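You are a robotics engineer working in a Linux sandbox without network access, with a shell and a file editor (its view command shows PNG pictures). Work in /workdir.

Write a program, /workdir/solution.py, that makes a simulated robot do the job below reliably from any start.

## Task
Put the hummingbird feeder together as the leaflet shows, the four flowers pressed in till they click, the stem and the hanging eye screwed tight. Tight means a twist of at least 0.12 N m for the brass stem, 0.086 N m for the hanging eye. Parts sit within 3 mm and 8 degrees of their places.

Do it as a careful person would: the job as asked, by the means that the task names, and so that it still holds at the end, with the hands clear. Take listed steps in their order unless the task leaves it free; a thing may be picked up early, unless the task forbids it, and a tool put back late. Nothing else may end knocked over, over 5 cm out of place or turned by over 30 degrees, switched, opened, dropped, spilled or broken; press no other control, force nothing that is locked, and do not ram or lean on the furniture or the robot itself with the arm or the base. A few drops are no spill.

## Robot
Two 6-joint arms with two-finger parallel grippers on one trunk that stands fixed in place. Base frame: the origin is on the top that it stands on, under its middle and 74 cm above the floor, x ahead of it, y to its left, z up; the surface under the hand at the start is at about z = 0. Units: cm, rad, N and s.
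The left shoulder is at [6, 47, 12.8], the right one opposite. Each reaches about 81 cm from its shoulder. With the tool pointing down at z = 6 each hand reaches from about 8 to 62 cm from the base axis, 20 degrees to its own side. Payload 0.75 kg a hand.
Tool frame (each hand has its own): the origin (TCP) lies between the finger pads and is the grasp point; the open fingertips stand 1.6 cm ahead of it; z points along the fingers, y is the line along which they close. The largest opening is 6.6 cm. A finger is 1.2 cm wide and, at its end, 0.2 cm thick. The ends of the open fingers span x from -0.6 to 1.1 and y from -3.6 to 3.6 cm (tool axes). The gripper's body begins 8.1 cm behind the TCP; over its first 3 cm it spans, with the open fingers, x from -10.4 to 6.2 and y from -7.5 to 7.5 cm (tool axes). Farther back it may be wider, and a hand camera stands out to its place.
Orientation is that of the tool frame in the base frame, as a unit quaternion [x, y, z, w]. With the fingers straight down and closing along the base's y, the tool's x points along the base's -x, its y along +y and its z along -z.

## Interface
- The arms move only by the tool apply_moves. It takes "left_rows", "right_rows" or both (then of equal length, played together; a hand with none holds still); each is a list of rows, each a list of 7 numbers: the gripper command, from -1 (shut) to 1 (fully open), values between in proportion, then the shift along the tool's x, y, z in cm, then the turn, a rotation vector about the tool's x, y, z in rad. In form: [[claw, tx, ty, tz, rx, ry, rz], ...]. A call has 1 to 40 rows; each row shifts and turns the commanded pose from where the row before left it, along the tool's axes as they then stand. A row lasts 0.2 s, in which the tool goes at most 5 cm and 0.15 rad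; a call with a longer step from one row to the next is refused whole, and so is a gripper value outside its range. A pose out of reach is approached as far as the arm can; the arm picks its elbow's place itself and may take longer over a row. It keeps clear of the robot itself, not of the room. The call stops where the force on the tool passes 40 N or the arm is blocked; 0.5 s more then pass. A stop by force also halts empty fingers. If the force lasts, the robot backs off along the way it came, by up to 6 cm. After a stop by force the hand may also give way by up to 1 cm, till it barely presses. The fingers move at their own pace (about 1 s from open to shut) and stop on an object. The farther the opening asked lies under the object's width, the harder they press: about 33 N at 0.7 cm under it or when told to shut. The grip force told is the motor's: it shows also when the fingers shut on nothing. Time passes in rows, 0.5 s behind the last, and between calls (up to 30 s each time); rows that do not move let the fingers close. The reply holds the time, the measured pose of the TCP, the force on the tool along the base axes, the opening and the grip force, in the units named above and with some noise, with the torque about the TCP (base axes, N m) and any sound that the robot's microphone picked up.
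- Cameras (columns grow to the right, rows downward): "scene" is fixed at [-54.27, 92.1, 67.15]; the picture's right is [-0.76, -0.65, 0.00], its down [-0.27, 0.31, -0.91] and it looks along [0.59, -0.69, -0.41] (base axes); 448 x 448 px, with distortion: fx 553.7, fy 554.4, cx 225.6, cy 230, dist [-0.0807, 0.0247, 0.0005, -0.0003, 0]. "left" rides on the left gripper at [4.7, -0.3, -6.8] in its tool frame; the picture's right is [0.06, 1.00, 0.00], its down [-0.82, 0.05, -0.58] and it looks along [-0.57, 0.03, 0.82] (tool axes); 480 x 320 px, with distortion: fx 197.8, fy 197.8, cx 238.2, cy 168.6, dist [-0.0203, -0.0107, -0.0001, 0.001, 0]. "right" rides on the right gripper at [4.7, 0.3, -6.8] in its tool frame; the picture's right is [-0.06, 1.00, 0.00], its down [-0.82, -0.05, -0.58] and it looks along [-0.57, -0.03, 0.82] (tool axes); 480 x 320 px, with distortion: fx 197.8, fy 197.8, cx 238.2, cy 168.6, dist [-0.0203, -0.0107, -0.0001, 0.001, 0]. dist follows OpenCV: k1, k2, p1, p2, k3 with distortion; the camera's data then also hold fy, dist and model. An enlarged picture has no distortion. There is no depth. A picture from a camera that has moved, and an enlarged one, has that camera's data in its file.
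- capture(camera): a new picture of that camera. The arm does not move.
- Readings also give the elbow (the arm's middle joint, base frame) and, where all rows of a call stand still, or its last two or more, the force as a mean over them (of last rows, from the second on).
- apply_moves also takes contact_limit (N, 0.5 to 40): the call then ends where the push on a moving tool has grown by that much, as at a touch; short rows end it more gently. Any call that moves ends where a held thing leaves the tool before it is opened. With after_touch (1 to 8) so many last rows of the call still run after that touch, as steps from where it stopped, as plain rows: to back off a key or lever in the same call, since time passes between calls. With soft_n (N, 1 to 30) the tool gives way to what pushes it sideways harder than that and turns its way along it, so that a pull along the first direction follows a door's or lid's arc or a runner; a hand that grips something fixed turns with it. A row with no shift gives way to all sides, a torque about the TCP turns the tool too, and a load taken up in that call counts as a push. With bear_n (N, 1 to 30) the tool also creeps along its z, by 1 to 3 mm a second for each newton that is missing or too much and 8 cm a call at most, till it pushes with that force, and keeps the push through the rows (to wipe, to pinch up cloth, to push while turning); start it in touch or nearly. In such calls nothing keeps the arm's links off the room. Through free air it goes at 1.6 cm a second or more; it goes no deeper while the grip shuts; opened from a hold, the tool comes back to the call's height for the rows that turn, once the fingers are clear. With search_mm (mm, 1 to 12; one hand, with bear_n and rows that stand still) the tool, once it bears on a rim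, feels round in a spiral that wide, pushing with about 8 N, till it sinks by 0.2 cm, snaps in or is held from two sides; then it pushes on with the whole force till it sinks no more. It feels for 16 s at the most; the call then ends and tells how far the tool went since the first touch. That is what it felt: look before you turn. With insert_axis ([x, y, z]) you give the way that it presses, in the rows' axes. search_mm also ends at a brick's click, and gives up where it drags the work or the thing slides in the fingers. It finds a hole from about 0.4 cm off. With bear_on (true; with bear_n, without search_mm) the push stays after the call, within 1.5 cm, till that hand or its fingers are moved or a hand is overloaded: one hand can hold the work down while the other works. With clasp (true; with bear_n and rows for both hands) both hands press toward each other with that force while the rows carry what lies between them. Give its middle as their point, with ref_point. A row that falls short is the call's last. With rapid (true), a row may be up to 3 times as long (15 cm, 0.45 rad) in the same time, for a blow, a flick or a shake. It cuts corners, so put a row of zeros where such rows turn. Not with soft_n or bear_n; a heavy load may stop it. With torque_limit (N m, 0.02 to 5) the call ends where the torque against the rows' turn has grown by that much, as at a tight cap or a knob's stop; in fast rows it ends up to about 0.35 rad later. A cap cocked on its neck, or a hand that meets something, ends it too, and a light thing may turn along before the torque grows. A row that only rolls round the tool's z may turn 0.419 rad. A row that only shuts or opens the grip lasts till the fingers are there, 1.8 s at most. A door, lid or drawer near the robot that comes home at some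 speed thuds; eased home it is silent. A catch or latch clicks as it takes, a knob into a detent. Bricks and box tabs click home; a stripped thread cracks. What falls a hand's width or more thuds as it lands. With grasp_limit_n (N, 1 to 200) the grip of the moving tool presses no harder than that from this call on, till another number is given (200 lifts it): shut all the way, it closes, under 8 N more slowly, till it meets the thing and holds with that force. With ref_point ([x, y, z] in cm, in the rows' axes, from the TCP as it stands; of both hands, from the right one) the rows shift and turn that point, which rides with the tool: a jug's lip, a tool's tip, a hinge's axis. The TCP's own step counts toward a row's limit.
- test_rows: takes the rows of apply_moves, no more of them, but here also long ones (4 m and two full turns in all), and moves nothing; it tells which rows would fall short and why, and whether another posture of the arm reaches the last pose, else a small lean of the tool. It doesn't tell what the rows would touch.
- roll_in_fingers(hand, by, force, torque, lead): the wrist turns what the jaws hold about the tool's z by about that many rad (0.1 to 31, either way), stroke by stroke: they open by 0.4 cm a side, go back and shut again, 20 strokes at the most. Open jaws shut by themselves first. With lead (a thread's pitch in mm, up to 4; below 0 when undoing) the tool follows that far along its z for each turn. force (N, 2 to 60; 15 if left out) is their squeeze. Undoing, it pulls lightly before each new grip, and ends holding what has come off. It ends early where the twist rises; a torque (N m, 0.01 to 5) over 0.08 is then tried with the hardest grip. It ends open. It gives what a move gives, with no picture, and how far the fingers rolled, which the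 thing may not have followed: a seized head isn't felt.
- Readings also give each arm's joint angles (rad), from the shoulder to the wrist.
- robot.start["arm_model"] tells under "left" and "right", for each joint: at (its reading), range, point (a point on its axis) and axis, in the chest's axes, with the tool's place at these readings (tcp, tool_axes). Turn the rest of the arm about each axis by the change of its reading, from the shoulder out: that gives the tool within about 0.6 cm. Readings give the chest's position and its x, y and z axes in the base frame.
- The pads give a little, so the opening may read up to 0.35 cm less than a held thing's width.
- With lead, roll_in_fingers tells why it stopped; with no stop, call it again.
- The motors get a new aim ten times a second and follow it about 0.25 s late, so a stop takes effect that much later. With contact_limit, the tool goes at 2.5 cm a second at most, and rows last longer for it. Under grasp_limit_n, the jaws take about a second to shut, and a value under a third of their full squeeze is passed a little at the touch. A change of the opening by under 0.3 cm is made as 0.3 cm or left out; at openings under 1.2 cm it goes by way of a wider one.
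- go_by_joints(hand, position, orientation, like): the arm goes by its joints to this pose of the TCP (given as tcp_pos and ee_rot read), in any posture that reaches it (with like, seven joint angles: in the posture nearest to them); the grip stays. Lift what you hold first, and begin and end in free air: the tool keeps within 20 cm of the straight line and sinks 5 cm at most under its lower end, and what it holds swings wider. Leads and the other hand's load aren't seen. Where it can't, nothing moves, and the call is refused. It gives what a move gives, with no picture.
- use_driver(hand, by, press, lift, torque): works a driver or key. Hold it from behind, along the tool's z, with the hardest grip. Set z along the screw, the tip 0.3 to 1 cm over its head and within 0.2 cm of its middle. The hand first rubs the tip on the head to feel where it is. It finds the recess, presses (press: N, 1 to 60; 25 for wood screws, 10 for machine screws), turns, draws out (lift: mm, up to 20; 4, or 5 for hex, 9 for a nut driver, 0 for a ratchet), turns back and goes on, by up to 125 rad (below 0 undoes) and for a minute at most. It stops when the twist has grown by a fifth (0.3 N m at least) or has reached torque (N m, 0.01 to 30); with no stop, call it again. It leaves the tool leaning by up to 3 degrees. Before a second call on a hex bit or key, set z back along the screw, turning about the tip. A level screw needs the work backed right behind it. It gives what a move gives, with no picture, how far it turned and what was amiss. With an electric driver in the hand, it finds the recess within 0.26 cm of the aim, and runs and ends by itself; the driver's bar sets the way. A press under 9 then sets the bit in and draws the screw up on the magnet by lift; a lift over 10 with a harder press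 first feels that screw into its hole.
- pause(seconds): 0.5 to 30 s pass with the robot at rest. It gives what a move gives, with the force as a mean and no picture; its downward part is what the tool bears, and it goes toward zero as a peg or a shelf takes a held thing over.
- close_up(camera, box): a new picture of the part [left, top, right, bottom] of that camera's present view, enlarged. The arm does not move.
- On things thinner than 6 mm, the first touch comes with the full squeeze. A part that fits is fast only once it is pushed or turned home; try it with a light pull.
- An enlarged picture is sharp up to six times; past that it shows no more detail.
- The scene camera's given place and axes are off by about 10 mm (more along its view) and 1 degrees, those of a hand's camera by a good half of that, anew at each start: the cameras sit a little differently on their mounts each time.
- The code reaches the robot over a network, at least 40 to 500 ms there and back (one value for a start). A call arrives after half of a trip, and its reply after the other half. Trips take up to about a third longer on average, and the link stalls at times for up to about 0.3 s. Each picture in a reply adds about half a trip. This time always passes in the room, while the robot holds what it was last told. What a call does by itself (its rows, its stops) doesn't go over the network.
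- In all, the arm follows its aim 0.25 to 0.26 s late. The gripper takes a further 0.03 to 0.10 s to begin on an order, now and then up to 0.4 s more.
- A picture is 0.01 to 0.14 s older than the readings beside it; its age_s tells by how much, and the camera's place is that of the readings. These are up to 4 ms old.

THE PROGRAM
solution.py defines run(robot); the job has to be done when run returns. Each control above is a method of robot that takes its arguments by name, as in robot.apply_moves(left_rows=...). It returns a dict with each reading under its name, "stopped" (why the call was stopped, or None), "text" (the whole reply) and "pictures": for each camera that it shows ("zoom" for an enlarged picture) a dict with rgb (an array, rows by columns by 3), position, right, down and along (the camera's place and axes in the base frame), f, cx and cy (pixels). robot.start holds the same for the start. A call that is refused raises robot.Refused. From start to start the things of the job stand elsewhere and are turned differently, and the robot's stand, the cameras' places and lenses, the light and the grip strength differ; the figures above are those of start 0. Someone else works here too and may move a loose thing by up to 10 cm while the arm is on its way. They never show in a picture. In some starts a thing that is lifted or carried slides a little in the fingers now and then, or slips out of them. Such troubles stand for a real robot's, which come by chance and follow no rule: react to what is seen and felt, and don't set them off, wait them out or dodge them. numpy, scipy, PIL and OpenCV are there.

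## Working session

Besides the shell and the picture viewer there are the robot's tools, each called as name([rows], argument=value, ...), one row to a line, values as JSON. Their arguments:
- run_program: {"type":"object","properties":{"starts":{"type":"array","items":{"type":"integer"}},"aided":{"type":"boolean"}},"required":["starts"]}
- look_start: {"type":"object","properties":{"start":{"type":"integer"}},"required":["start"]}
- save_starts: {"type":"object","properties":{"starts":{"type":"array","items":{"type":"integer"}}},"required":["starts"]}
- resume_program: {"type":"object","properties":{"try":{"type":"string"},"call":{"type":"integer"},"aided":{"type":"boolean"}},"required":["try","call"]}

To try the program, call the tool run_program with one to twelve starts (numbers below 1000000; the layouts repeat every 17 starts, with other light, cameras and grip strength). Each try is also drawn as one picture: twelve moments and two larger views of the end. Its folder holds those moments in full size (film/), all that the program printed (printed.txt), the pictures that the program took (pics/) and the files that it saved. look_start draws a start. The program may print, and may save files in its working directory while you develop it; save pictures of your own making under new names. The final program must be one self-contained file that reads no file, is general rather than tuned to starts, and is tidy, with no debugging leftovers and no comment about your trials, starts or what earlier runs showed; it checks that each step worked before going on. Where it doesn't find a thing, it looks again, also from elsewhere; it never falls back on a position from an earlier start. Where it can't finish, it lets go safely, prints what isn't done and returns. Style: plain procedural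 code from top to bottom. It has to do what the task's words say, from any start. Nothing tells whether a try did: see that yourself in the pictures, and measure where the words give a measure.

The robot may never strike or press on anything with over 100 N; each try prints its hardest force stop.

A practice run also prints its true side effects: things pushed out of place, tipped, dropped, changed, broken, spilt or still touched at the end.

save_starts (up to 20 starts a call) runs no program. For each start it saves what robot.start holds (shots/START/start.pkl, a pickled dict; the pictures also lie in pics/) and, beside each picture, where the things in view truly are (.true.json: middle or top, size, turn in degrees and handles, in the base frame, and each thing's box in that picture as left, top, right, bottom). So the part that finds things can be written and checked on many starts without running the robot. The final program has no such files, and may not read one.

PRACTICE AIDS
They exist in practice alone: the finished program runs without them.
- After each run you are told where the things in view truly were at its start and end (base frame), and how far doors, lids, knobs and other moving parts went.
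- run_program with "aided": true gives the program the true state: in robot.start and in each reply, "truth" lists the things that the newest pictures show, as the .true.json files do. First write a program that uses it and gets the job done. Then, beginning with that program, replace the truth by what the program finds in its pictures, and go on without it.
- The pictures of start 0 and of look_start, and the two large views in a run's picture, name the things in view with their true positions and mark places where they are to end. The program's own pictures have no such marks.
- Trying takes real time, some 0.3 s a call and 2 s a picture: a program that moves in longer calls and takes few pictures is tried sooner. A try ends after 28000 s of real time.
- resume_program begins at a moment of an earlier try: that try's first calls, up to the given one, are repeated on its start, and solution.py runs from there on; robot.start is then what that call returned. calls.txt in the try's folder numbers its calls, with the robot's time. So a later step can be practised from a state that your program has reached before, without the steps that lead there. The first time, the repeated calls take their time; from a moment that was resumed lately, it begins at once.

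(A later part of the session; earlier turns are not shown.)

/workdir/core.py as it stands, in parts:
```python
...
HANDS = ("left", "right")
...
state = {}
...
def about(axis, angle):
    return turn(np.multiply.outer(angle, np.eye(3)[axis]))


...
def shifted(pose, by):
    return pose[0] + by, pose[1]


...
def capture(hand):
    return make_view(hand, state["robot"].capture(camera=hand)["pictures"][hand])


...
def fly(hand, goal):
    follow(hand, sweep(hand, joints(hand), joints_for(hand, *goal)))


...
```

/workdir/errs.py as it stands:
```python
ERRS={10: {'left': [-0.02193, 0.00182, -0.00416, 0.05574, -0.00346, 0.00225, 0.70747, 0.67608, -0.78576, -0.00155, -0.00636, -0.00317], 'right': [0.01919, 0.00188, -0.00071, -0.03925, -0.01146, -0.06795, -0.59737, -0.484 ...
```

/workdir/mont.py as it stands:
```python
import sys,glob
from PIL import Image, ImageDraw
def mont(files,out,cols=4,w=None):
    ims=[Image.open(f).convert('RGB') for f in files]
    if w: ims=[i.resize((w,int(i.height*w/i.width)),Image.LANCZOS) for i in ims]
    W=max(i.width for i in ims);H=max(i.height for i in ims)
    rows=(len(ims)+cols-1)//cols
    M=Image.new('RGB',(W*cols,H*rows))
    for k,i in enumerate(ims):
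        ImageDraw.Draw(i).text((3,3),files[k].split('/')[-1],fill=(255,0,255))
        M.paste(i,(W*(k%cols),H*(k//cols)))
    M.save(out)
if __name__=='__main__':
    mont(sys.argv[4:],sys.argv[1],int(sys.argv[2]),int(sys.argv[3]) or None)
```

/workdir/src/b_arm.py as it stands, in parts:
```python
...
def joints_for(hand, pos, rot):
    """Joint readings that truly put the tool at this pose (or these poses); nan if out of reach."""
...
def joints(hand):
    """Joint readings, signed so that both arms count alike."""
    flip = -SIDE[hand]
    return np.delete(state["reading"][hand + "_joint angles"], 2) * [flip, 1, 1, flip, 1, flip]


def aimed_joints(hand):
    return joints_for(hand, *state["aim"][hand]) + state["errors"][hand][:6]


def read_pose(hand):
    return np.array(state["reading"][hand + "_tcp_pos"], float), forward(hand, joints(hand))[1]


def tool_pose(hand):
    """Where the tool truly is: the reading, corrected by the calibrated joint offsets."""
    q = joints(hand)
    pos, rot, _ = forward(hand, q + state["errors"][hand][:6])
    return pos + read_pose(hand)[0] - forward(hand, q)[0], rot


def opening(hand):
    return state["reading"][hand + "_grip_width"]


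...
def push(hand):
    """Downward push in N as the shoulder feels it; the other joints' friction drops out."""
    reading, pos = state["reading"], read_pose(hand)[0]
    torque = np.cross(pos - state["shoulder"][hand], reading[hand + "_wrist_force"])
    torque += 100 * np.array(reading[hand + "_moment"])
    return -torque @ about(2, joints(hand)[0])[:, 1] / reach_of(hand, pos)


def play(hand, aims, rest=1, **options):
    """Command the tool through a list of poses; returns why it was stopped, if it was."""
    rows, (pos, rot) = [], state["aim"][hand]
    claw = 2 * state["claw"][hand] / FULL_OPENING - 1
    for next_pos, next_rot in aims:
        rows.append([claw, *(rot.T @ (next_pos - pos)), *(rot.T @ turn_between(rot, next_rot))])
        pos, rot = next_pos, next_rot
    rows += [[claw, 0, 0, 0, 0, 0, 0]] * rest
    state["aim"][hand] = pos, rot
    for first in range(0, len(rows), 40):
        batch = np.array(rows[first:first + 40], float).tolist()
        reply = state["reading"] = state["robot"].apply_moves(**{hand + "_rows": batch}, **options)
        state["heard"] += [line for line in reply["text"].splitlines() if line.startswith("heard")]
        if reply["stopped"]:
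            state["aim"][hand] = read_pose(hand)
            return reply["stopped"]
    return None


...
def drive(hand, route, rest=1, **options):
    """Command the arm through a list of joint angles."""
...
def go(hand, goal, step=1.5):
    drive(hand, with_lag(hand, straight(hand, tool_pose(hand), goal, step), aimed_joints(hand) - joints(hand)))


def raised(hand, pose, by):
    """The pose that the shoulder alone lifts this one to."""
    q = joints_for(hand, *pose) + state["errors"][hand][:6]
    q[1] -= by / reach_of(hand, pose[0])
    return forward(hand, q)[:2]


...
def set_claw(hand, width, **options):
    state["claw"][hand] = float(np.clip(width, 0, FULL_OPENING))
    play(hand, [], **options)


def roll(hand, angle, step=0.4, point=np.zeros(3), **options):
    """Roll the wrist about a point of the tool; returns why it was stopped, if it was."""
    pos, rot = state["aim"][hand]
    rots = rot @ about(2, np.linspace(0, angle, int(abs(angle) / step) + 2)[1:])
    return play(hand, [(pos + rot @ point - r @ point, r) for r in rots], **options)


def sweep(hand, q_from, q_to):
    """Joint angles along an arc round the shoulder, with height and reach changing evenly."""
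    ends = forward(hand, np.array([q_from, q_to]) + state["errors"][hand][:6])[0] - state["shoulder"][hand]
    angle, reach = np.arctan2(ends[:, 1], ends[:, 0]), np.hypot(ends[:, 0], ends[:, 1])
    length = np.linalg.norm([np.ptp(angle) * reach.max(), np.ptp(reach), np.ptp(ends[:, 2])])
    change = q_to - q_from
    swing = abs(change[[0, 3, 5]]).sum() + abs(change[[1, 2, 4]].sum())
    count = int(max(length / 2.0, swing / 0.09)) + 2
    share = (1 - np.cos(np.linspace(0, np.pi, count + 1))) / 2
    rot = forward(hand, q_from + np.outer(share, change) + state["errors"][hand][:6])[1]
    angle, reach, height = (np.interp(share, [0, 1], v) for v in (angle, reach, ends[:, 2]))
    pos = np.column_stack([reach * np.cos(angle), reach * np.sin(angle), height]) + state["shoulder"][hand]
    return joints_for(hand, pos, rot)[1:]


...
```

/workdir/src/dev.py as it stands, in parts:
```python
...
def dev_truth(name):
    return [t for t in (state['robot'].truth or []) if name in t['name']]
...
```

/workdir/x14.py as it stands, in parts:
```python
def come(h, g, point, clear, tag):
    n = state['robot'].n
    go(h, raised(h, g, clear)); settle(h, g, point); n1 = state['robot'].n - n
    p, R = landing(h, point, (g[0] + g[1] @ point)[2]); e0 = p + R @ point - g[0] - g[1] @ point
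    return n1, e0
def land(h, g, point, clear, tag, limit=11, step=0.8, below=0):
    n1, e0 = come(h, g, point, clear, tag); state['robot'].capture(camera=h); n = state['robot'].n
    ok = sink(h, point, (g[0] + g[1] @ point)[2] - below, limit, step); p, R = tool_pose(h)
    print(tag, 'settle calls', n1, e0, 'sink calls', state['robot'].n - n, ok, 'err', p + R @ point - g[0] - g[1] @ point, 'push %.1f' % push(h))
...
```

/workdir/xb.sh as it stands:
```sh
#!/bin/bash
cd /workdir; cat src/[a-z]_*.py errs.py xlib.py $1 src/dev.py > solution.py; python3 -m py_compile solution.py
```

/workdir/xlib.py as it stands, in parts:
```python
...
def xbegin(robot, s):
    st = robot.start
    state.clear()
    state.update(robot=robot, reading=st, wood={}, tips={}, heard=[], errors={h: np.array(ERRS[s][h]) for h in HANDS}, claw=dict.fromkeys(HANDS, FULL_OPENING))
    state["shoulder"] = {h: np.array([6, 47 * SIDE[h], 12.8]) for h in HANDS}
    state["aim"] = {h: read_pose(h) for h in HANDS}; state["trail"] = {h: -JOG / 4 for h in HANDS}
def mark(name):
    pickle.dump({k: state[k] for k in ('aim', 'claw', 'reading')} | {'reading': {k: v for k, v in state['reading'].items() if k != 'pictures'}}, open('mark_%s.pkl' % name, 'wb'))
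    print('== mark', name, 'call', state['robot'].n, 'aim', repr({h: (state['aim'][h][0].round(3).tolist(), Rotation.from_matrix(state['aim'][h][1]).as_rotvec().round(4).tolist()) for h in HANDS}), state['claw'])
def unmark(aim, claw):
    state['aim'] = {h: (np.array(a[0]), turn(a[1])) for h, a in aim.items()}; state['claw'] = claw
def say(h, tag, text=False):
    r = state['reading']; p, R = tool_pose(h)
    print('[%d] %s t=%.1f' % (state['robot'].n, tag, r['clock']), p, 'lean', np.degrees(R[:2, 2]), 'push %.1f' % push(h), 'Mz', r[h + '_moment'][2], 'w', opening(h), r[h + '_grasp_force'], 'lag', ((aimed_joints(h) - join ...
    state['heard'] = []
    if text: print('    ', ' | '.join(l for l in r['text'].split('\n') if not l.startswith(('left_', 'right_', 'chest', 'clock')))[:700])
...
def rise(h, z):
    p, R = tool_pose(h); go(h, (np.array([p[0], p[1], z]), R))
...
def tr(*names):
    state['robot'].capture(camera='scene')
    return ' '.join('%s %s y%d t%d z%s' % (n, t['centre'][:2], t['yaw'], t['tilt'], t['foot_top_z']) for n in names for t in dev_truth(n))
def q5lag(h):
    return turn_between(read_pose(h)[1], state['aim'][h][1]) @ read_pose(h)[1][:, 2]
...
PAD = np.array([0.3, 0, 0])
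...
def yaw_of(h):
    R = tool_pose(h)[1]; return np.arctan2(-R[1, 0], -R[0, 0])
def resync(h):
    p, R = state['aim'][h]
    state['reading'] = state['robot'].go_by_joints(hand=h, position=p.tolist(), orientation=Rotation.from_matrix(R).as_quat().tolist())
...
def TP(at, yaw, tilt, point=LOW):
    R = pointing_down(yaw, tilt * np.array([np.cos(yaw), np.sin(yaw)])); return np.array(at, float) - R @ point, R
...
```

```bash
cd /workdir && python3 mont.py m1.png 5 384 $(ls runs/025_start8/pics/*right.png | sort | tail -10)
```

```text
(no output)
```

View /workdir/m1.png

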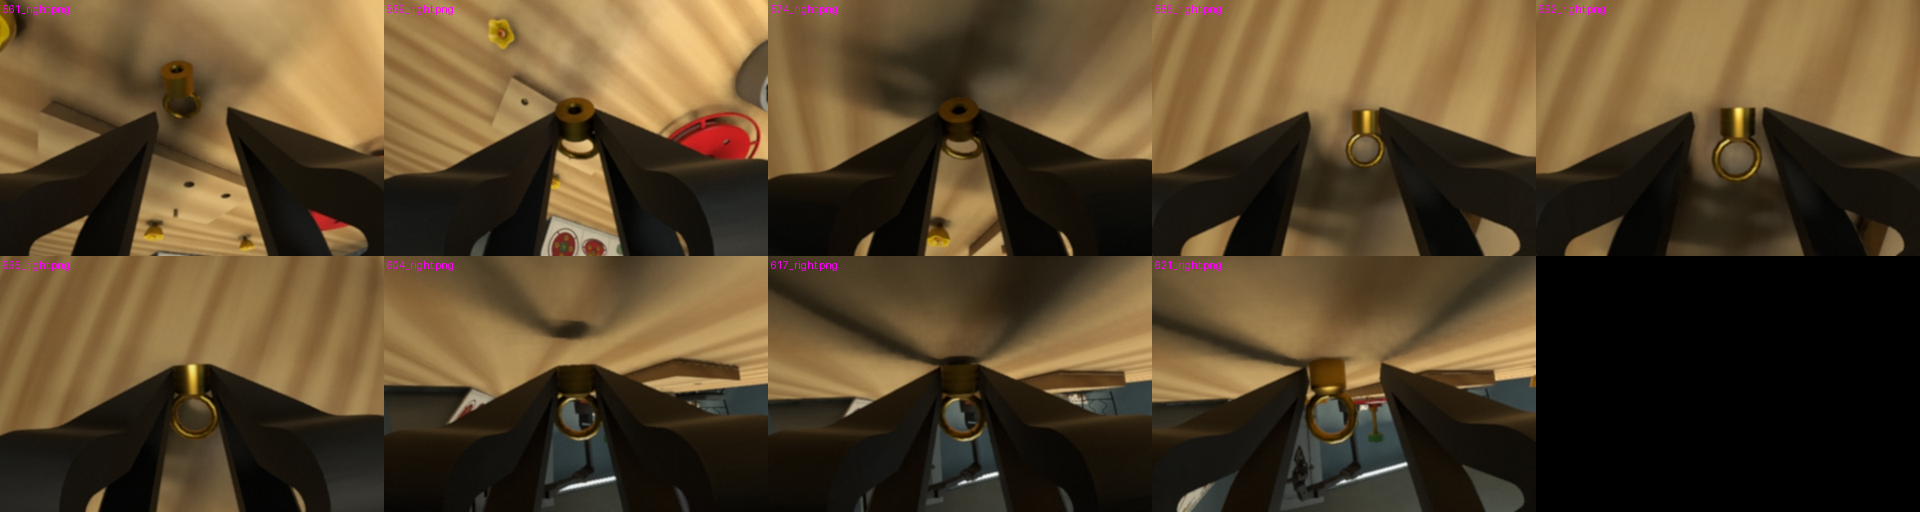

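```bash
cd /workdir && sed -n '1,9p' x14.py >> xlib.py && cat > x15.py <<'EOF'
def run(robot):
    xbegin(robot, 8)
    unmark({'left': ([37.056, 35.739, 23.736], [0.052, 3.1092, -0.0239]), 'right': ([42.497, -37.331, 13.436], [-2.0115, 1.4636, 0.9265])}, {'left': 6.6, 'right': 4.5})
    h = 'right'; TIP = np.array([0.3, 0, 1.5])
    g = TP([40.7, -32.6, 0.4], np.radians(31), 0, TIP)
    fly(h, shifted(g, [0, 0, 10])); resync(h); set_claw(h, 4.0); go(h, shifted(g, [0, 0, 4.5])); land(h, g, TIP, 2.5, 'pick')
    set_claw(h, 0, grasp_limit_n=200); say(h, 'shut'); zg = tool_pose(h)[0][2]; BOT = np.array([0.3, 0, zg])
    rise(h, 20); robot.close_up(camera=h, box=[140, 60, 340, 240]); print(tr('eye', 'stem'))
    x, y = dev_truth('stem')[0]['centre'][:2]; yaw = 1.38 + 1.7
    fly(h, TP([x, y - 5, 18.5], yaw, 0, BOT)); 
    g = TP([x, y, 16.2], yaw, 0, BOT); go(h, raised(h, g, 2.0)); come(h, g, BOT, 1.0, ''); print(tr('eye', 'stem')); robot.capture(camera=h)
    p, R = tool_pose(h); d = (p + R @ BOT)[:2] - dev_truth('eye')[0]['centre'][:2]; print('hand-truth', d)
    x, y = dev_truth('stem')[0]['centre'][:2] + d
    for off in (0.3, 0.2, 0.1, 0.0):
        g = TP([x + off, y, 16.2], yaw, 0, BOT)
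        land(h, g, BOT, 1.0, 'off %.1f' % off, limit=10, step=0.2, below=0.7); print(tr('eye', 'stem', 'moat'))
        if dev_truth('eye')[0]['foot_top_z'][0] < 16.05 and dev_truth('eye')[0]['tilt'] < 4: break
    mark('eye_on')
    for i in range(3):
        stop = roll(h, np.pi, 0.14, PAD, torque_limit=0.1); say(h, 'stroke'); print('     ', tr('eye', 'stem', 'moat'))
        set_claw(h, 4.0); print('     ', tr('eye')); roll(h, -np.pi, 0.4, PAD)
        x, y = dev_truth('stem')[0]['centre'][:2] + d
        g = TP([x, y, 15.9], yaw, 0, BOT); land(h, g, BOT, 0.4, 'again', step=0.3)
        set_claw(h, 0); say(h, 'shut')
    mark('eye3')
EOF
./xb.sh x15.py
```

```text
(no output)
```

resume_program(try="025_start8", call=568, aided=true)

```text
start 8: the program ran to its end; ended at 866 s after 88 calls; force stops 0; side effects: hf eye is still touched; picture: runs/026_start8/film.png
truly, at the start (base frame, cm): nectar dish middle [22.5, 2.6, 3.0], turned 28.0 degrees; feeder cover middle [26.5, 31.3, 1.4], turned 6.0 degrees; ant moat middle [42.6, 10.6, 1.0], turned -81.0 degrees; feeder flower middle [37.7, -15.6, 1.1], turned -121.0 degrees; feeder flower middle [39.1, -9.7, 1.1], turned 122.0 degrees; feeder flower middle [36.9, 4.2, 1.1], turned -101.0 degrees; feeder flower middle [17.1, -33.9, 1.1], turned 50.0 degrees; brass stem middle [29.3, -16.5, 7.3], turned 90.0 degrees; hanging eye middle [16.4, -23.4, 0.7], turned 126.0 degrees; feeder leaflet middle [61.5, 12.7, 13.3], turned -90.0 degrees; small drying block middle [26.5, -20.5, 1.3], turned -90.0 degrees
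truly, at the end (base frame, cm): nectar dish middle [13.8, 3.8, 3.0], turned 129.0 degrees; feeder cover middle [13.8, 3.9, 3.5], turned 63.0 degrees; ant moat middle [13.8, 3.8, 14.3], turned -168.0 degrees; feeder flower middle [37.7, -15.6, 1.1], turned -121.0 degrees; feeder flower middle [15.9, 8.1, 3.4], turned -98.0 degrees; feeder flower middle [36.9, 4.2, 1.1], turned -101.0 degrees; feeder flower middle [17.1, -33.9, 1.1], turned 50.0 degrees; brass stem middle [13.8, 3.9, 10.5], turned -93.0 degrees; hanging eye middle [13.8, 3.9, 18.0], turned -158.0 degrees; small drying block middle [26.5, -20.5, 1.3], turned -90.0 degrees; feeder leaflet middle [61.5, 12.7, 13.3], turned -90.0 degrees
 1.88 25.0 lag [ 0 -3 -1 -1  0  1] []
eye [40.3, -32.3] y-149 t1 z[17.5, 21.9] stem [15.7, 4.1] y128 t0 z[4.8, 16.2]
eye [16.2, 4.1] y-3 t0 z[16.7, 21.0] stem [15.7, 4.1] y128 t0 z[4.8, 16.2]
hand-truth [-0.5  -0.01]
off 0.3 settle calls 2 [-0.04  0.04  0.  ] sink calls 9 False err [ 0.08  0.06 -0.19] push 18.6
eye [16.4, 4.2] y0 t11 z[15.8, 20.7] stem [15.7, 4.1] y128 t0 z[4.8, 16.2] moat [15.7, 4.1] y-113 t0 z[13.3, 15.3]
off 0.2 settle calls 7 [-0.04  0.02 -0.  ] sink calls 13 True err [ 0.52  0.   -0.65] push 6.7
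eye [16.3, 4.1] y20 t1 z[16.0, 20.3] stem [16.5, 4.1] y128 t1 z[4.9, 16.3] moat [16.4, 4.1] y-114 t1 z[13.3, 15.4]
== mark eye_on call 56 aim {'left': ([37.056, 35.739, 23.736], [0.052, 3.1092, -0.0239]), 'right': ([14.651, 4.913, 16.994], [-3.1331, 0.165, 0.0143])} {'left': 6.6, 'right': 0.0}
[57] stroke t=823.6 [16.16  4.1  17.18] lean [-0.16 -1.28] push 5.2 Mz 0.09 w 1.75 25.0 lag [  7  -5  12   5 -12   6] []
      eye [15.4, 4.2] y-160 t0 z[15.9, 20.2] stem [15.4, 4.1] y117 t0 z[4.8, 16.2] moat [15.3, 4.2] y-125 t0 z[13.3, 15.3]
      eye [15.4, 4.2] y-160 t0 z[15.9, 20.2]
again settle calls 5 [-0.01 -0.06  0.  ] sink calls 0 True err [-0.01 -0.06 -0.11] push 2.9
[68] shut t=835.7 [14.64  4.08 17.72] lean [-0.24 -0.28] push -0.8 Mz 0.04 w 1.75 24.9 lag [  0 -51  13   2 -12  -6] []
[69] stroke t=841.2 [15.19  4.08 17.75] lean [-0.51  0.18] push 0.2 Mz 0.01 w 1.75 25.4 lag [  0 -47   9  -3  -5   4] []
      eye [14.4, 4.2] y21 t1 z[15.9, 20.3] stem [14.3, 4.1] y-58 t1 z[4.9, 16.3] moat [14.4, 4.1] y-132 t1 z[13.4, 15.5]
      eye [14.3, 4.1] y21 t0 z[15.8, 20.2]
again settle calls 2 [ 0.03  0.04 -0.  ] sink calls 0 True err [0.03 0.04 0.04] push 2.7
[77] shut t=848.8 [13.48  3.94 18.03] lean [0.03 0.31] push -1.0 Mz -0.02 w 1.8 24.9 lag [ -5 -52  17   5 -12  -9] []
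[78] stroke t=856.0 [14.16  3.91 18.23] lean [-0.04  0.61] push 0.8 Mz 0.04 w 1.8 25.5 lag [ -3 -50  17   4  -9  -4] []
      eye [13.3, 4.0] y-157 t2 z[16.0, 20.5] stem [13.5, 3.8] y-93 t2 z[5.0, 16.6] moat [13.4, 3.9] y-167 t2 z[13.4, 15.7]
      eye [13.8, 3.8] y-158 t0 z[15.8, 20.1]
again settle calls 3 [0.06 0.02 0.  ] sink calls 1 True err [ 0.08  0.06 -0.15] push 4.7
[88] shut t=866.0 [13.1   3.89 17.45] lean [-0.04 -0.14] push 1.9 Mz 0.01 w 1.75 24.9 lag [ -2 -15  13   3  -8  -6] []
== mark eye3 call 88 aim {'left': ([37.056, 35.739, 23.736], [0.052, 3.1092, -0.0239]), 'right': ([12.544, 4.402, 17.723], [-3.1083, 0.1547, 0.012])} {'left': 6.6, 'right': 0.0}
real 165 cpu 1
```

```bash
cd /workdir && head -3 runs/026_start8/printed.txt; python3 mont.py m1.png 5 384 $(ls runs/026_start8/pics/*right.png runs/026_start8/pics/*zoom.png | sort | tail -8)
```

```text
pick settle calls 1 [-0.03  0.05 -0.  ] sink calls 4 True err [-0.08  0.18  0.06] push 2.7
[12] shut t=766.1 [ 40.82 -32.29   1.88] lean [0.28 0.14] push 2.8 Mz 0.01 w 1.88 25.0 lag [ 0 -3 -1 -1  0  1] []
eye [40.3, -32.3] y-149 t1 z[17.5, 21.9] stem [15.7, 4.1] y128 t0 z[4.8, 16.2]
```

View /workdir/m1.png

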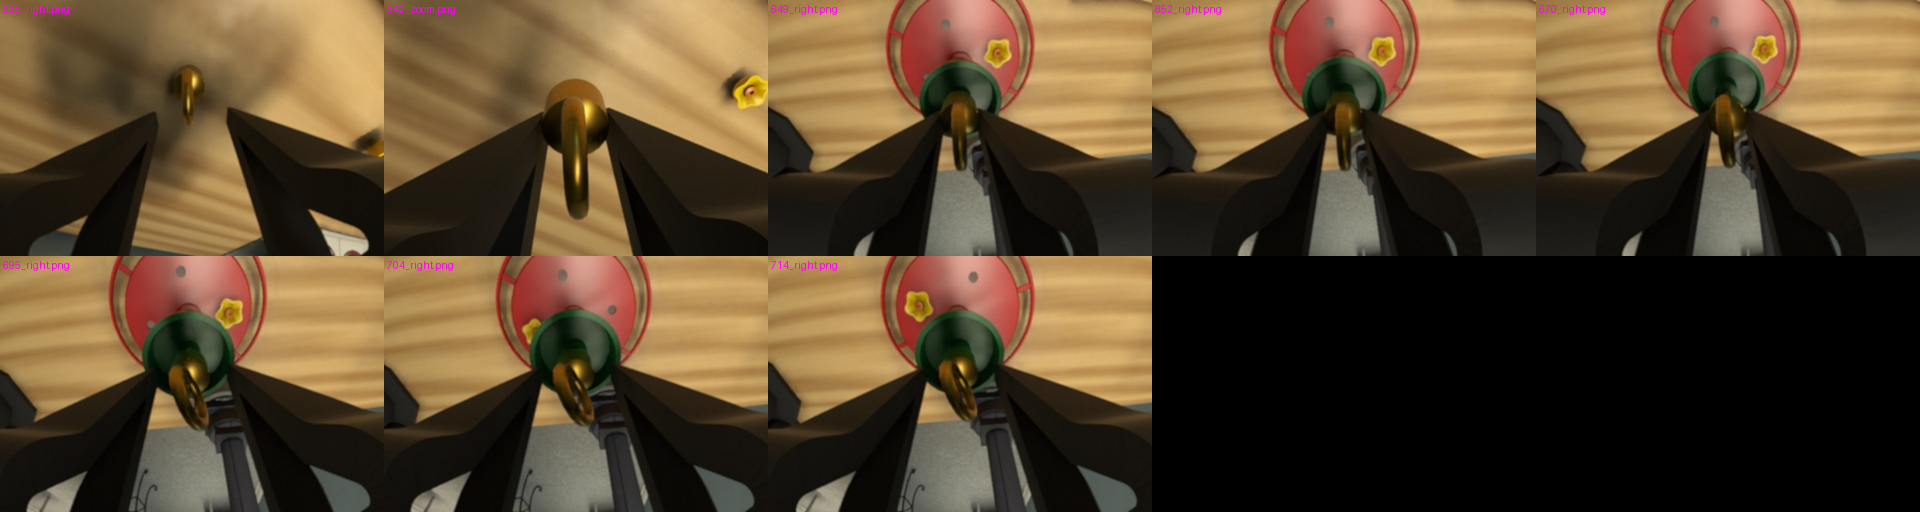

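```bash
cd /workdir && cat > x16.py <<'EOF'
def run(robot):
    xbegin(robot, 8)
    unmark({'left': ([37.056, 35.739, 23.736], [0.052, 3.1092, -0.0239]), 'right': ([12.544, 4.402, 17.723], [-3.1083, 0.1547, 0.012])}, {'left': 6.6, 'right': 0.0})
    h = 'right'; l = 'left'; TIP = np.array([0.3, 0, 1.5])
    set_claw(h, 4.0); print(tr('eye', 'stem', 'cover'))
    x, y = dev_truth('stem')[0]['centre'][:2]; cy = np.radians(dev_truth('cover')[0]['yaw'])
    a = max(cy + np.pi / 4 + np.arange(4) * np.pi / 2, key=lambda a: np.cos(a - 1.2))
    spot = np.array([x + 5.6 * np.cos(a), y + 5.6 * np.sin(a), 3.15]); LOW2 = np.array([-0.25, 0, 1.55])
    g = TP(spot, 1.1, -0.66, LOW2); print(a, joints_for(l, *g))
    set_claw(l, 0); fly(l, shifted(g, [4, 8, 8])); go(l, shifted(g, [0, 0, 3])); land(l, g, LOW2, 1.2, 'hold', limit=15, step=0.25, below=2); print(tr('stem', 'cover'))
    yaw = yaw_of(h)
    for i in range(16):
        x, y = dev_truth('stem')[0]['centre'][:2]; z = dev_truth('eye')[0]['foot_top_z'][0]
        g = TP([x - 0.1, y, z + 0.35], yaw, 0, TIP); land(h, g, TIP, 0.6, 'again', step=0.3)
        set_claw(h, 0)
        stop = roll(h, np.pi, 0.14, PAD, torque_limit=0.1); say(h, 'stroke'); print('     ', tr('eye', 'stem', 'moat'), 'left %.1f' % push(l))
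        if stop: break
        set_claw(h, 4.0); roll(h, -np.pi, 0.4); tr()
    mark('seated')
    for i in range(30):
        roll(h, 0.035, 0.1, PAD); tr(); print(joints(h)[5], round(q5lag(h), 3), state['reading'][h + '_moment'][2], opening(h), [dev_truth(n)[0]['yaw'] for n in ('eye', 'stem', 'dish', 'cover')], state['heard'])
EOF
sed -i 's/; state\[.robot.\].capture(camera=h); n = state/; n = state/' xlib.py; ./xb.sh x16.py
```

```text
(no output)
```

resume_program(try="026_start8", call=656, aided=true)

```text
start 8: the program ran to its end; ended at 1111 s after 183 calls; force stops 0; side effects: hf cover is still touched; hf moat is still touched; hf eye is still touched; picture: runs/027_start8/film.png
truly, at the start (base frame, cm): nectar dish middle [22.5, 2.6, 3.0], turned 28.0 degrees; feeder cover middle [26.5, 31.3, 1.4], turned 6.0 degrees; ant moat middle [42.6, 10.6, 1.0], turned -81.0 degrees; feeder flower middle [37.7, -15.6, 1.1], turned -121.0 degrees; feeder flower middle [39.1, -9.7, 1.1], turned 122.0 degrees; feeder flower middle [36.9, 4.2, 1.1], turned -101.0 degrees; feeder flower middle [17.1, -33.9, 1.1], turned 50.0 degrees; brass stem middle [29.3, -16.5, 7.3], turned 90.0 degrees; hanging eye middle [16.4, -23.4, 0.7], turned 126.0 degrees; feeder leaflet middle [61.5, 12.7, 13.3], turned -90.0 degrees; small drying block middle [26.5, -20.5, 1.3], turned -90.0 degrees
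truly, at the end (base frame, cm): nectar dish middle [13.9, 3.1, 3.1], turned 102.0 degrees; feeder cover middle [13.9, 3.2, 3.6], turned 35.0 degrees; ant moat middle [13.9, 3.3, 14.4], turned 160.0 degrees; feeder flower middle [37.7, -15.6, 1.1], turned -121.0 degrees; feeder flower middle [36.9, 4.2, 1.1], turned -101.0 degrees; brass stem middle [13.9, 3.3, 10.6], turned -132.0 degrees; hanging eye middle [13.8, 3.4, 17.6], turned 92.0 degrees; small drying block middle [26.5, -20.5, 1.3], turned -90.0 degrees
[14.17  3.63 16.77] lean [-0.29 -0.56] push -0.4 Mz 0.03 w 1.75 25.4 lag [ -5 -72  47   2 -20 -17] []
      eye [13.8, 3.7] y-159 t1 z[15.4, 19.8] stem [13.8, 3.6] y-93 t1 z[4.9, 16.3] moat [13.8, 3.7] y88 t1 z[13.3, 15.5] left 16.9
again settle calls 3 [-0.03 -0.   -0.  ] sink calls 1 True err [-0.03 -0.02 -0.52] push 6.2
   [122] stopped: stopped in row 8 (right hand): the torque grew by the amount asked; the commanded pose is now the measured one
[122] stroke t=1076.9 [13.63  3.79 16.14] lean [-0.13 -1.52] push 3.4 Mz -0.18 w 1.75 24.6 lag [ 0 -1  1  0  1  0] []
      eye [13.9, 3.5] y149 t0 z[15.3, 19.6] stem [13.9, 3.5] y-100 t0 z[4.8, 16.2] moat [13.9, 3.5] y-158 t0 z[13.3, 15.3] left 2.6
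== mark seated call 123 aim {'left': ([12.431, 9.891, 3.527], [1.3211, -2.1927, 0.4484]), 'right': ([13.12, 4.39, 16.08], [2.7613, -1.4839, -0.0044])} {'left': 0.0, 'right': 0.0}
-0.716 0.027 0.16 1.75 [149.0, -100.0, 130.0, 63.0] []
-0.679 0.027 0.1 1.7 [147.0, -101.0, 129.0, 62.0] []
-0.648 0.031 0.12 1.6 [145.0, -102.0, 128.0, 61.0] []
-0.613 0.029 0.13 1.6 [143.0, -104.0, 126.0, 60.0] []
-0.574 0.025 0.14 1.6 [141.0, -105.0, 125.0, 58.0] []
-0.545 0.029 0.07 1.6 [139.0, -106.0, 124.0, 57.0] []
-0.499 0.02 0.07 1.6 [137.0, -109.0, 121.0, 54.0] []
-0.468 0.024 0.02 1.6 [135.0, -111.0, 119.0, 52.0] []
-0.436 0.027 0.07 1.6 [133.0, -113.0, 118.0, 51.0] []
-0.398 0.024 0.08 1.6 [131.0, -115.0, 116.0, 49.0] []
-0.363 0.022 0.04 1.6 [129.0, -117.0, 113.0, 47.0] []
-0.332 0.028 0.14 1.6 [127.0, -118.0, 112.0, 45.0] []
-0.295 0.026 0.1 1.6 [125.0, -120.0, 110.0, 43.0] []
-0.257 0.023 0.12 1.6 [122.0, -122.0, 108.0, 41.0] []
-0.232 0.031 0.1 1.6 [121.0, -123.0, 107.0, 41.0] []
-0.195 0.029 0.15 1.6 [119.0, -124.0, 106.0, 39.0] []
-0.162 0.031 0.16 1.6 [117.0, -125.0, 106.0, 39.0] []
-0.129 0.032 0.21 1.6 [115.0, -125.0, 106.0, 39.0] []
-0.091 0.029 0.14 1.6 [113.0, -126.0, 105.0, 39.0] []
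-0.049 0.022 0.13 1.6 [111.0, -127.0, 104.0, 37.0] []
-0.026 0.032 0.21 1.6 [109.0, -128.0, 103.0, 36.0] []
0.012 0.031 0.15 1.6 [107.0, -129.0, 103.0, 36.0] []
0.049 0.029 0.23 1.6 [105.0, -129.0, 103.0, 36.0] []
0.082 0.031 0.17 1.6 [103.0, -130.0, 102.0, 36.0] []
0.115 0.031 0.15 1.6 [102.0, -130.0, 102.0, 36.0] []
0.147 0.034 0.21 1.6 [100.0, -130.0, 102.0, 35.0] []
0.183 0.033 0.2 1.6 [98.0, -131.0, 102.0, 35.0] []
0.215 0.034 0.22 1.6 [96.0, -131.0, 102.0, 35.0] []
0.251 0.033 0.25 1.6 [94.0, -131.0, 102.0, 35.0] []
0.284 0.035 0.2 1.6 [92.0, -132.0, 102.0, 35.0] []
real 637 cpu 2
```

```bash
cd /workdir && head -42 runs/027_start8/printed.txt | cut -c1-200; python3 mont.py m1.png 3 448 $(ls runs/027_start8/pics/*scene.png | sort | tail -1)  $(ls runs/027_start8/film/* | sort | tail -2)
```

```text
eye [13.8, 3.8] y-158 t0 z[15.8, 20.1] stem [13.8, 3.8] y-93 t0 z[4.8, 16.2] cover [13.8, 3.9] y63 t0 z[2.1, 4.8]
1.8849555921538759 [-1.15  0.08  2.3  -1.08  0.56 -1.34]
hold settle calls 3 [-0.01  0.03  0.  ] sink calls 8 False err [-0.06  0.09  0.06] push 16.5
stem [13.8, 3.8] y-93 t0 z[4.8, 16.2] cover [13.8, 3.8] y63 t0 z[2.1, 4.8]
again settle calls 3 [-0.07  0.    0.  ] sink calls 1 True err [-0.04  0.01 -0.38] push 0.2
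[23] stroke t=903.4 [14.2   3.72 17.02] lean [ 0.04 -1.08] push 4.7 Mz 0.06 w 1.75 25.1 lag [  1 -24  19   9 -14  -1] []
      eye [13.8, 3.8] y20 t1 z[15.8, 20.1] stem [13.8, 3.7] y-92 t1 z[4.8, 16.2] moat [13.7, 3.7] y-169 t1 z[13.3, 15.4] left 18.0
again settle calls 2 [-0.03 -0.05 -0.  ] sink calls 0 True err [-0.03 -0.04 -0.01] push 1.2
[31] stroke t=917.7 [14.21  3.66 17.74] lean [-0.16 -0.12] push 3.8 Mz 0.08 w 1.75 25.5 lag [  3 -60  24   3 -13  -4] []
      eye [13.7, 3.7] y-160 t1 z[15.8, 20.1] stem [13.8, 3.6] y-93 t1 z[4.9, 16.3] moat [13.8, 3.8] y-59 t1 z[13.3, 15.4] left 14.1
again settle calls 5 [ 0.06  0.04 -0.  ] sink calls 2 True err [ 0.05  0.11 -0.78] push -3.8
[44] stroke t=936.5 [14.09  3.64 16.62] lean [-0.37 -1.07] push 6.3 Mz 0.04 w 1.75 25.1 lag [ -3 -33  31   3 -19  -5] []
      eye [13.8, 3.7] y20 t1 z[15.7, 20.0] stem [13.8, 3.6] y-93 t1 z[4.8, 16.3] moat [13.8, 3.7] y-58 t1 z[13.3, 15.4] left 17.7
again settle calls 3 [-0.02 -0.02  0.  ] sink calls 0 True err [-0.02 -0.01 -0.24] push 2.7
[53] stroke t=952.7 [14.2   3.49 17.27] lean [-0.19  0.  ] push 4.8 Mz 0.08 w 1.75 24.8 lag [  0 -57  22   2  -8 -11] []
      eye [13.8, 3.6] y-160 t1 z[15.6, 20.0] stem [13.8, 3.5] y-94 t1 z[4.8, 16.3] moat [13.9, 3.6] y120 t1 z[13.3, 15.4] left 15.2
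again settle calls 2 [ 0.06 -0.02  0.  ] sink calls 1 True err [ 0.08 -0.04 -0.57] push 3.0
[62] stroke t=968.2 [14.14  3.46 16.7 ] lean [-0.11 -0.54] push 13.9 Mz 0.07 w 1.75 24.9 lag [ -1 -23  28   4 -11 -10] []
      eye [13.8, 3.5] y20 t0 z[15.5, 19.9] stem [13.8, 3.5] y-93 t0 z[4.8, 16.2] moat [13.9, 3.5] y120 t0 z[13.3, 15.3] left 15.6
again settle calls 6 [-0.03  0.08 -0.  ] sink calls 0 True err [-0.02  0.09 -0.18] push 2.2
[74] stroke t=987.4 [14.17  3.55 17.16] lean [-0.19  0.  ] push 2.1 Mz 0.07 w 1.75 25.5 lag [ -1 -61  34   3 -15 -15] []
      eye [13.8, 3.6] y-160 t1 z[15.6, 19.9] stem [13.8, 3.5] y-93 t1 z[4.8, 16.3] moat [13.8, 3.5] y-60 t1 z[13.3, 15.4] left 17.1
again settle calls 4 [-0.08 -0.04  0.  ] sink calls 1 True err [-0.13 -0.03 -0.71] push 3.2
[85] stroke t=1007.3 [14.34  3.48 16.14] lean [-0.36 -1.36] push 9.3 Mz 0.12 w 1.6 25.3 lag [  2 -38  40   4 -17  -9] []
      eye [13.8, 3.6] y20 t1 z[15.5, 19.8] stem [13.8, 3.5] y-93 t1 z[4.8, 16.2] moat [13.8, 3.5] y123 t1 z[13.3, 15.4] left 16.9
again settle calls 2 [ 0.   -0.07 -0.  ] sink calls 0 True err [ 0.01 -0.02 -1.03] push 1.3
[93] stroke t=1026.1 [14.12  3.5  16.71] lean [-0.42 -0.66] push 4.8 Mz 0.01 w 1.75 25.0 lag [ -5 -65  36   2 -15 -14] []
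      eye [13.8, 3.5] y-159 t1 z[15.4, 19.8] stem [13.8, 3.5] y-93 t1 z[4.8, 16.3] moat [13.8, 3.5] y-57 t1 z[13.3, 15.4] left 16.3
again settle calls 4 [ 0.05 -0.    0.  ] sink calls 1 True err [ 0.04 -0.01 -0.69] push 11.6
[104] stroke t=1045.8 [14.14  3.47 15.98] lean [-0.4 -1.3] push 9.8 Mz 0.1 w 1.6 24.8 lag [ -4 -38  43   2 -19 -18] []
      eye [13.8, 3.6] y20 t0 z[15.4, 19.7] stem [13.8, 3.5] y-93 t0 z[4.8, 16.2] moat [13.7, 3.5] y-91 t1 z[13.3, 15.4] left 16.0
again settle calls 2 [0.02 0.05 0.  ] sink calls 0 True err [ 0.02  0.08 -0.59] push 4.3
[112] stroke t=1064.8 [14.17  3.63 16.77] lean [-0.29 -0.56] push -0.4 Mz 0.03 w 1.75 25.4 lag [ -5 -72  47   2 -20 -17] []
      eye [13.8, 3.7] y-159 t1 z[15.4, 19.8] stem [13.8, 3.6] y-93 t1 z[4.9, 16.3] moat [13.8, 3.7] y88 t1 z[13.3, 15.5] left 16.9
again settle calls 3 [-0.03 -0.   -0.  ] sink calls 1 True err [-0.03 -0.02 -0.52] push 6.2
   [122] stopped: stopped in row 8 (right hand): the torque grew by the amount asked; the commanded pose is now the measured one
[122] stroke t=1076.9 [13.63  3.79 16.14] lean [-0.13 -1.52] push 3.4 Mz -0.18 w 1.75 24.6 lag [ 0 -1  1  0  1  0] []
      eye [13.9, 3.5] y149 t0 z[15.3, 19.6] stem [13.9, 3.5] y-100 t0 z[4.8, 16.2] moat [13.9, 3.5] y-158 t0 z[13.3, 15.3] left 2.6
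== mark seated call 123 aim {'left': ([12.431, 9.891, 3.527], [1.3211, -2.1927, 0.4484]), 'right': ([13.12, 4.39, 16.08], [2.7613, -1.4839, -0.0044])} {'left': 0.0, 'right': 0.0}
-0.716 0.027 0.16 1.75 [149.0, -100.0, 130.0, 63.0] []
-0.679 0.027 0.1 1.7 [147.0, -101.0, 129.0, 62.0] []
-0.648 0.031 0.12 1.6 [145.0, -102.0, 128.0, 61.0] []
```

View /workdir/m1.png

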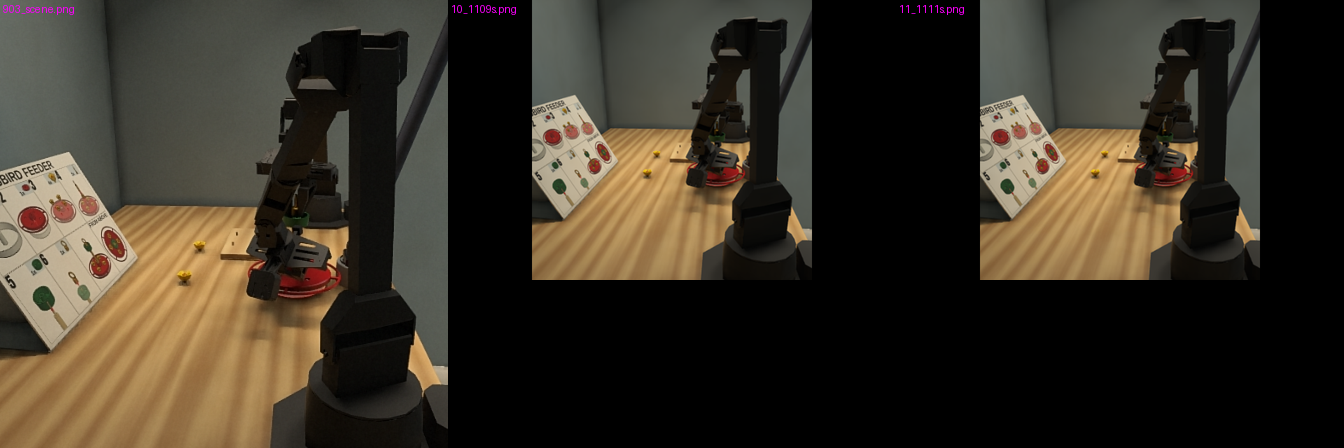

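```bash
cd /workdir && python3 - <<'EOF'
s=open('src/b_arm.py').read()
s=s.replace('''            state["aim"][hand] = read_pose(hand)
            return''','''            state["aim"] = {each: read_pose(each) for each in HANDS}
            return''')
a=s.index('def roll('); b=s.index('def sweep(')
s=s[:a]+'''def roll(hand, angle, point, step=0.4, **options):
    """Roll the wrist about a point of the tool; returns why it was stopped, if it was."""
    pos, rot = state["aim"][hand]
    rots = rot @ about(2, np.linspace(0, angle, int(abs(angle) / step) + 2)[1:])
    stopped = play(hand, [(pos, r) for r in rots], ref_point=list(map(float, point)), **options)
    if not stopped:
        state["aim"][hand] = pos + (rot - rots[-1]) @ point, rots[-1]
    return stopped


def bear(hand, force):
    """Set the shoulder to push down with about this many N; its friction holds it between -5 and 4."""
    aim = aimed_joints(hand)
    aim[1] += np.clip(force - push(hand), -25, 15) * SHOULDER_GIVE
    drive(hand, [aim], rest=0)


'''+s[b:]
s=s.replace('JOG =','SHOULDER_GIVE = 0.001  # rad for each N\nJOG =',1)
open('src/b_arm.py','w').write(s)
EOF
cat > x17.py <<'EOF'
def run(robot):
    xbegin(robot, 8); state['claw'] = {'left': 0.0, 'right': 0.0}
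    h = 'right'; l = 'left'; TIP = np.array([0.3, 0, 1.5])
    roll(h, -0.03, PAD); set_claw(h, 4.0); print(tr('eye', 'stem', 'cover')); rise(h, 19.5); resync(h)
    for i in range(4): bear(l, 22); say(l, 'left')
    x, y = dev_truth('stem')[0]['centre'][:2]; yaw = np.radians(dev_truth('eye')[0]['yaw'] - 22.5)
    yaw = min([yaw + k * np.pi for k in range(-2, 3)], key=lambda y: abs(y - 2.4))
    g = TP([x - 0.1, y, 15.75], yaw, 0, TIP); fly(h, raised(h, g, 2.5)); land(h, g, TIP, 1.5, 'again', step=0.4)
    set_claw(h, 0); say(h, 'shut'); bear(h, 8); say(h, 'bear')
    for i in range(26):
        roll(h, 0.09, PAD, 0.05, rest=2); m = state['reading'][h + '_moment'][2]
        if i % 3 == 0: tr()
        print(joints(h)[5], round(q5lag(h), 3), m, opening(h), [dev_truth(n)[0]['yaw'] for n in ('eye', 'stem', 'dish', 'cover')] * (i % 3 == 0), state['heard'], 'push %.1f %.1f' % (push(h), push(l))); state['heard'] = []
    set_claw(h, 4); roll(h, -2.0, PAD); say(h, 'back')
EOF
./xb.sh x17.py; tail -1 runs/027_start8/calls.txt
```

```text
839 1111.0 s capture
```

resume_program(try="027_start8", call=839, aided=true)

```text
start 8: the program ran to its end; ended at 1123 s after 9 calls; force stops 0; side effects: hf cover is still touched; picture: runs/028_start8/film.png
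truly, at the start (base frame, cm): nectar dish middle [22.5, 2.6, 3.0], turned 28.0 degrees; feeder cover middle [26.5, 31.3, 1.4], turned 6.0 degrees; ant moat middle [42.6, 10.6, 1.0], turned -81.0 degrees; feeder flower middle [37.7, -15.6, 1.1], turned -121.0 degrees; feeder flower middle [39.1, -9.7, 1.1], turned 122.0 degrees; feeder flower middle [36.9, 4.2, 1.1], turned -101.0 degrees; feeder flower middle [17.1, -33.9, 1.1], turned 50.0 degrees; brass stem middle [29.3, -16.5, 7.3], turned 90.0 degrees; hanging eye middle [16.4, -23.4, 0.7], turned 126.0 degrees; feeder leaflet middle [61.5, 12.7, 13.3], turned -90.0 degrees; small drying block middle [26.5, -20.5, 1.3], turned -90.0 degrees
truly, at the end (base frame, cm): nectar dish middle [13.9, 3.2, 2.9], turned 104.0 degrees; feeder cover middle [13.9, 3.3, 3.4], turned 37.0 degrees; ant moat middle [13.9, 3.3, 14.3], turned 162.0 degrees; feeder flower middle [37.7, -15.6, 1.1], turned -121.0 degrees; feeder flower middle [36.9, 4.2, 1.1], turned -101.0 degrees; hanging eye middle [13.9, 3.3, 17.4], turned 94.0 degrees; small drying block middle [26.5, -20.5, 1.3], turned -90.0 degrees
eye [13.9, 3.3] y93 t1 z[15.3, 19.7] cover [14.0, 3.2] y36 t1 z[2.0, 5.1]
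[6] left t=1120.8 [12.4   9.55  4.65] lean [-16.04 -31.84] push 7.0 Mz 0.04 w 0.0 3.9 lag [ 0 13  3 -3 -2  3] []
[7] left t=1121.6 [12.4   9.55  4.63] lean [-16.04 -31.84] push 8.6 Mz 0.19 w 0.0 3.8 lag [ 0 28  3 -3 -2  8] []
[8] left t=1122.4 [12.4   9.53  4.61] lean [-16.08 -31.75] push 14.0 Mz -0.06 w 0.0 4.1 lag [ 0 39  3 -3 -2 11] []
[9] left t=1123.2 [12.41  9.5   4.59] lean [-16.26 -31.63] push 16.4 Mz 0.24 w 0.0 4.3 lag [ 0 45  6 -7 -6 15] []
Traceback (most recent call last):
  File "solution.py", line 655, in run
    main_run(Spy(robot))
    ~~~~~~~~^^^^^^^^^^^^
  File "solution.py", line 622, in run
    x, y = dev_truth('stem')[0]['centre'][:2]; yaw = np.radians(dev_truth('eye')[0]['yaw'] - 22.5)
           ~~~~~~~~~~~~~~~~~^^^
IndexError: list index out of range
real 31 cpu 1
```

```bash
cd /workdir && sed -i "s/x, y = dev_truth('stem')\[0\]\['centre'\]\[:2\]; yaw/x, y = dev_truth('eye')[0]['centre'][:2]; yaw/; s/\[dev_truth(n)\[0\]\['yaw'\] for n in ('eye', 'stem', 'dish', 'cover')\]/[[t['yaw'] for t in dev_truth(n)] for n in ('eye', 'stem', 'dish', 'cover')]/; s/range(4): bear(l, 22); say(l, 'left')/range(7): bear(l, 22)/" x17.py && ./xb.sh x17.py
```

```text
(no output)
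```

resume_program(try="027_start8", call=839, aided=true)

```text
start 8: the program ran to its end; ended at 1175 s after 57 calls; force stops 0; side effects: hf cover is still touched; hf moat is still touched; picture: runs/029_start8/film.png
truly, at the start (base frame, cm): nectar dish middle [22.5, 2.6, 3.0], turned 28.0 degrees; feeder cover middle [26.5, 31.3, 1.4], turned 6.0 degrees; ant moat middle [42.6, 10.6, 1.0], turned -81.0 degrees; feeder flower middle [37.7, -15.6, 1.1], turned -121.0 degrees; feeder flower middle [39.1, -9.7, 1.1], turned 122.0 degrees; feeder flower middle [36.9, 4.2, 1.1], turned -101.0 degrees; feeder flower middle [17.1, -33.9, 1.1], turned 50.0 degrees; brass stem middle [29.3, -16.5, 7.3], turned 90.0 degrees; hanging eye middle [16.4, -23.4, 0.7], turned 126.0 degrees; feeder leaflet middle [61.5, 12.7, 13.3], turned -90.0 degrees; small drying block middle [26.5, -20.5, 1.3], turned -90.0 degrees
truly, at the end (base frame, cm): nectar dish middle [14.0, 3.0, 3.0], turned 102.0 degrees; feeder cover middle [13.9, 3.0, 3.5], turned 35.0 degrees; ant moat middle [13.9, 3.0, 14.3], turned 114.0 degrees; feeder flower middle [37.7, -15.6, 1.1], turned -121.0 degrees; feeder flower middle [17.8, 5.7, 3.4], turned -126.0 degrees; feeder flower middle [36.9, 4.2, 1.1], turned -101.0 degrees; brass stem middle [14.0, 3.0, 10.5], turned -173.0 degrees; hanging eye middle [13.9, 3.0, 17.4], turned 40.0 degrees; small drying block middle [26.5, -20.5, 1.3], turned -90.0 degrees
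eye [13.9, 3.3] y93 t1 z[15.3, 19.7] stem [13.9, 3.2] y-131 t1 z[4.9, 16.3] cover [14.0, 3.2] y36 t1 z[2.0, 5.1]
again settle calls 1 [ 0.02 -0.01  0.  ] sink calls 4 True err [-0.02 -0.09 -0.17] push 4.1
[19] shut t=1133.5 [13.99  3.39 17.08] lean [ 0.04 -0.33] push 2.5 Mz 0.0 w 1.75 25.2 lag [  4  -8 -10   1   2   4] []
[20] bear t=1134.3 [13.99  3.39 17.08] lean [ 0.03 -0.44] push 2.3 Mz 0.05 w 1.75 25.5 lag [  4  -3 -10   1   0   4] []
0.295 0.013 0.2 1.75 [[92.0], [-132.0], [103.0], [37.0]] [] push 2.5 19.1
0.375 0.023 0.23 1.75 [] [] push 8.1 20.1
0.471 0.017 0.26 1.77 [] [] push 9.2 20.4
0.56 0.017 0.21 1.8 [[82.0], [-141.0], [103.0], [37.0]] [] push 9.6 21.2
0.656 0.011 0.21 1.85 [] [] push 13.4 20.6
0.744 0.013 0.22 1.85 [] [] push 3.2 20.6
0.834 0.011 0.19 1.88 [[80.0], [-142.0], [103.0], [36.0]] [] push 4.5 20.4
0.925 0.01 0.15 1.88 [] [] push 7.3 21.3
1.014 0.011 0.16 1.85 [] [] push 11.4 21.7
1.096 0.017 0.3 1.85 [[78.0], [-143.0], [103.0], [36.0]] [] push 6.6 21.1
1.183 0.02 0.31 1.88 [] [] push 13.7 22.4
1.274 0.019 0.35 1.88 [] [] push 9.6 21.8
1.37 0.011 0.19 1.85 [[68.0], [-151.0], [103.0], [36.0]] [] push 2.2 22.3
1.457 0.016 0.26 1.85 [] [] push 9.9 21.5
1.543 0.02 0.34 1.88 [] [] push 8.0 22.4
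1.635 0.02 0.27 1.9 [[65.0], [-153.0], [103.0], [36.0]] [] push 7.9 22.7
1.733 0.012 0.24 1.93 [] [] push 13.0 21.5
1.815 0.02 0.27 1.95 [] [] push 10.4 22.0
1.913 0.014 0.13 1.88 [[63.0], [-154.0], [102.0], [35.0]] [] push 5.1 21.3
2.005 0.012 0.11 1.88 [] [] push 12.1 20.5
2.093 0.015 0.23 1.85 [] [] push 8.5 21.1
2.173 0.025 0.35 1.85 [[59.0], [-157.0], [102.0], [35.0]] [] push 5.6 21.7
2.26 0.028 0.33 1.85 [] [] push 4.8 21.3
2.347 0.031 0.36 1.85 [] [] push 3.1 22.3
2.433 0.035 0.39 1.85 [[45.0], [-169.0], [102.0], [35.0]] [] push 1.1 21.4
2.529 0.029 0.44 1.85 [] [] push 4.0 21.3
[57] back t=1175.2 [14.13  3.36 16.81] lean [ 0.02 -0.5 ] push -1.1 Mz -0.04 w 3.95 0.0 lag [ 3 -7 -9  1  2 -4] []
real 182 cpu 1
```

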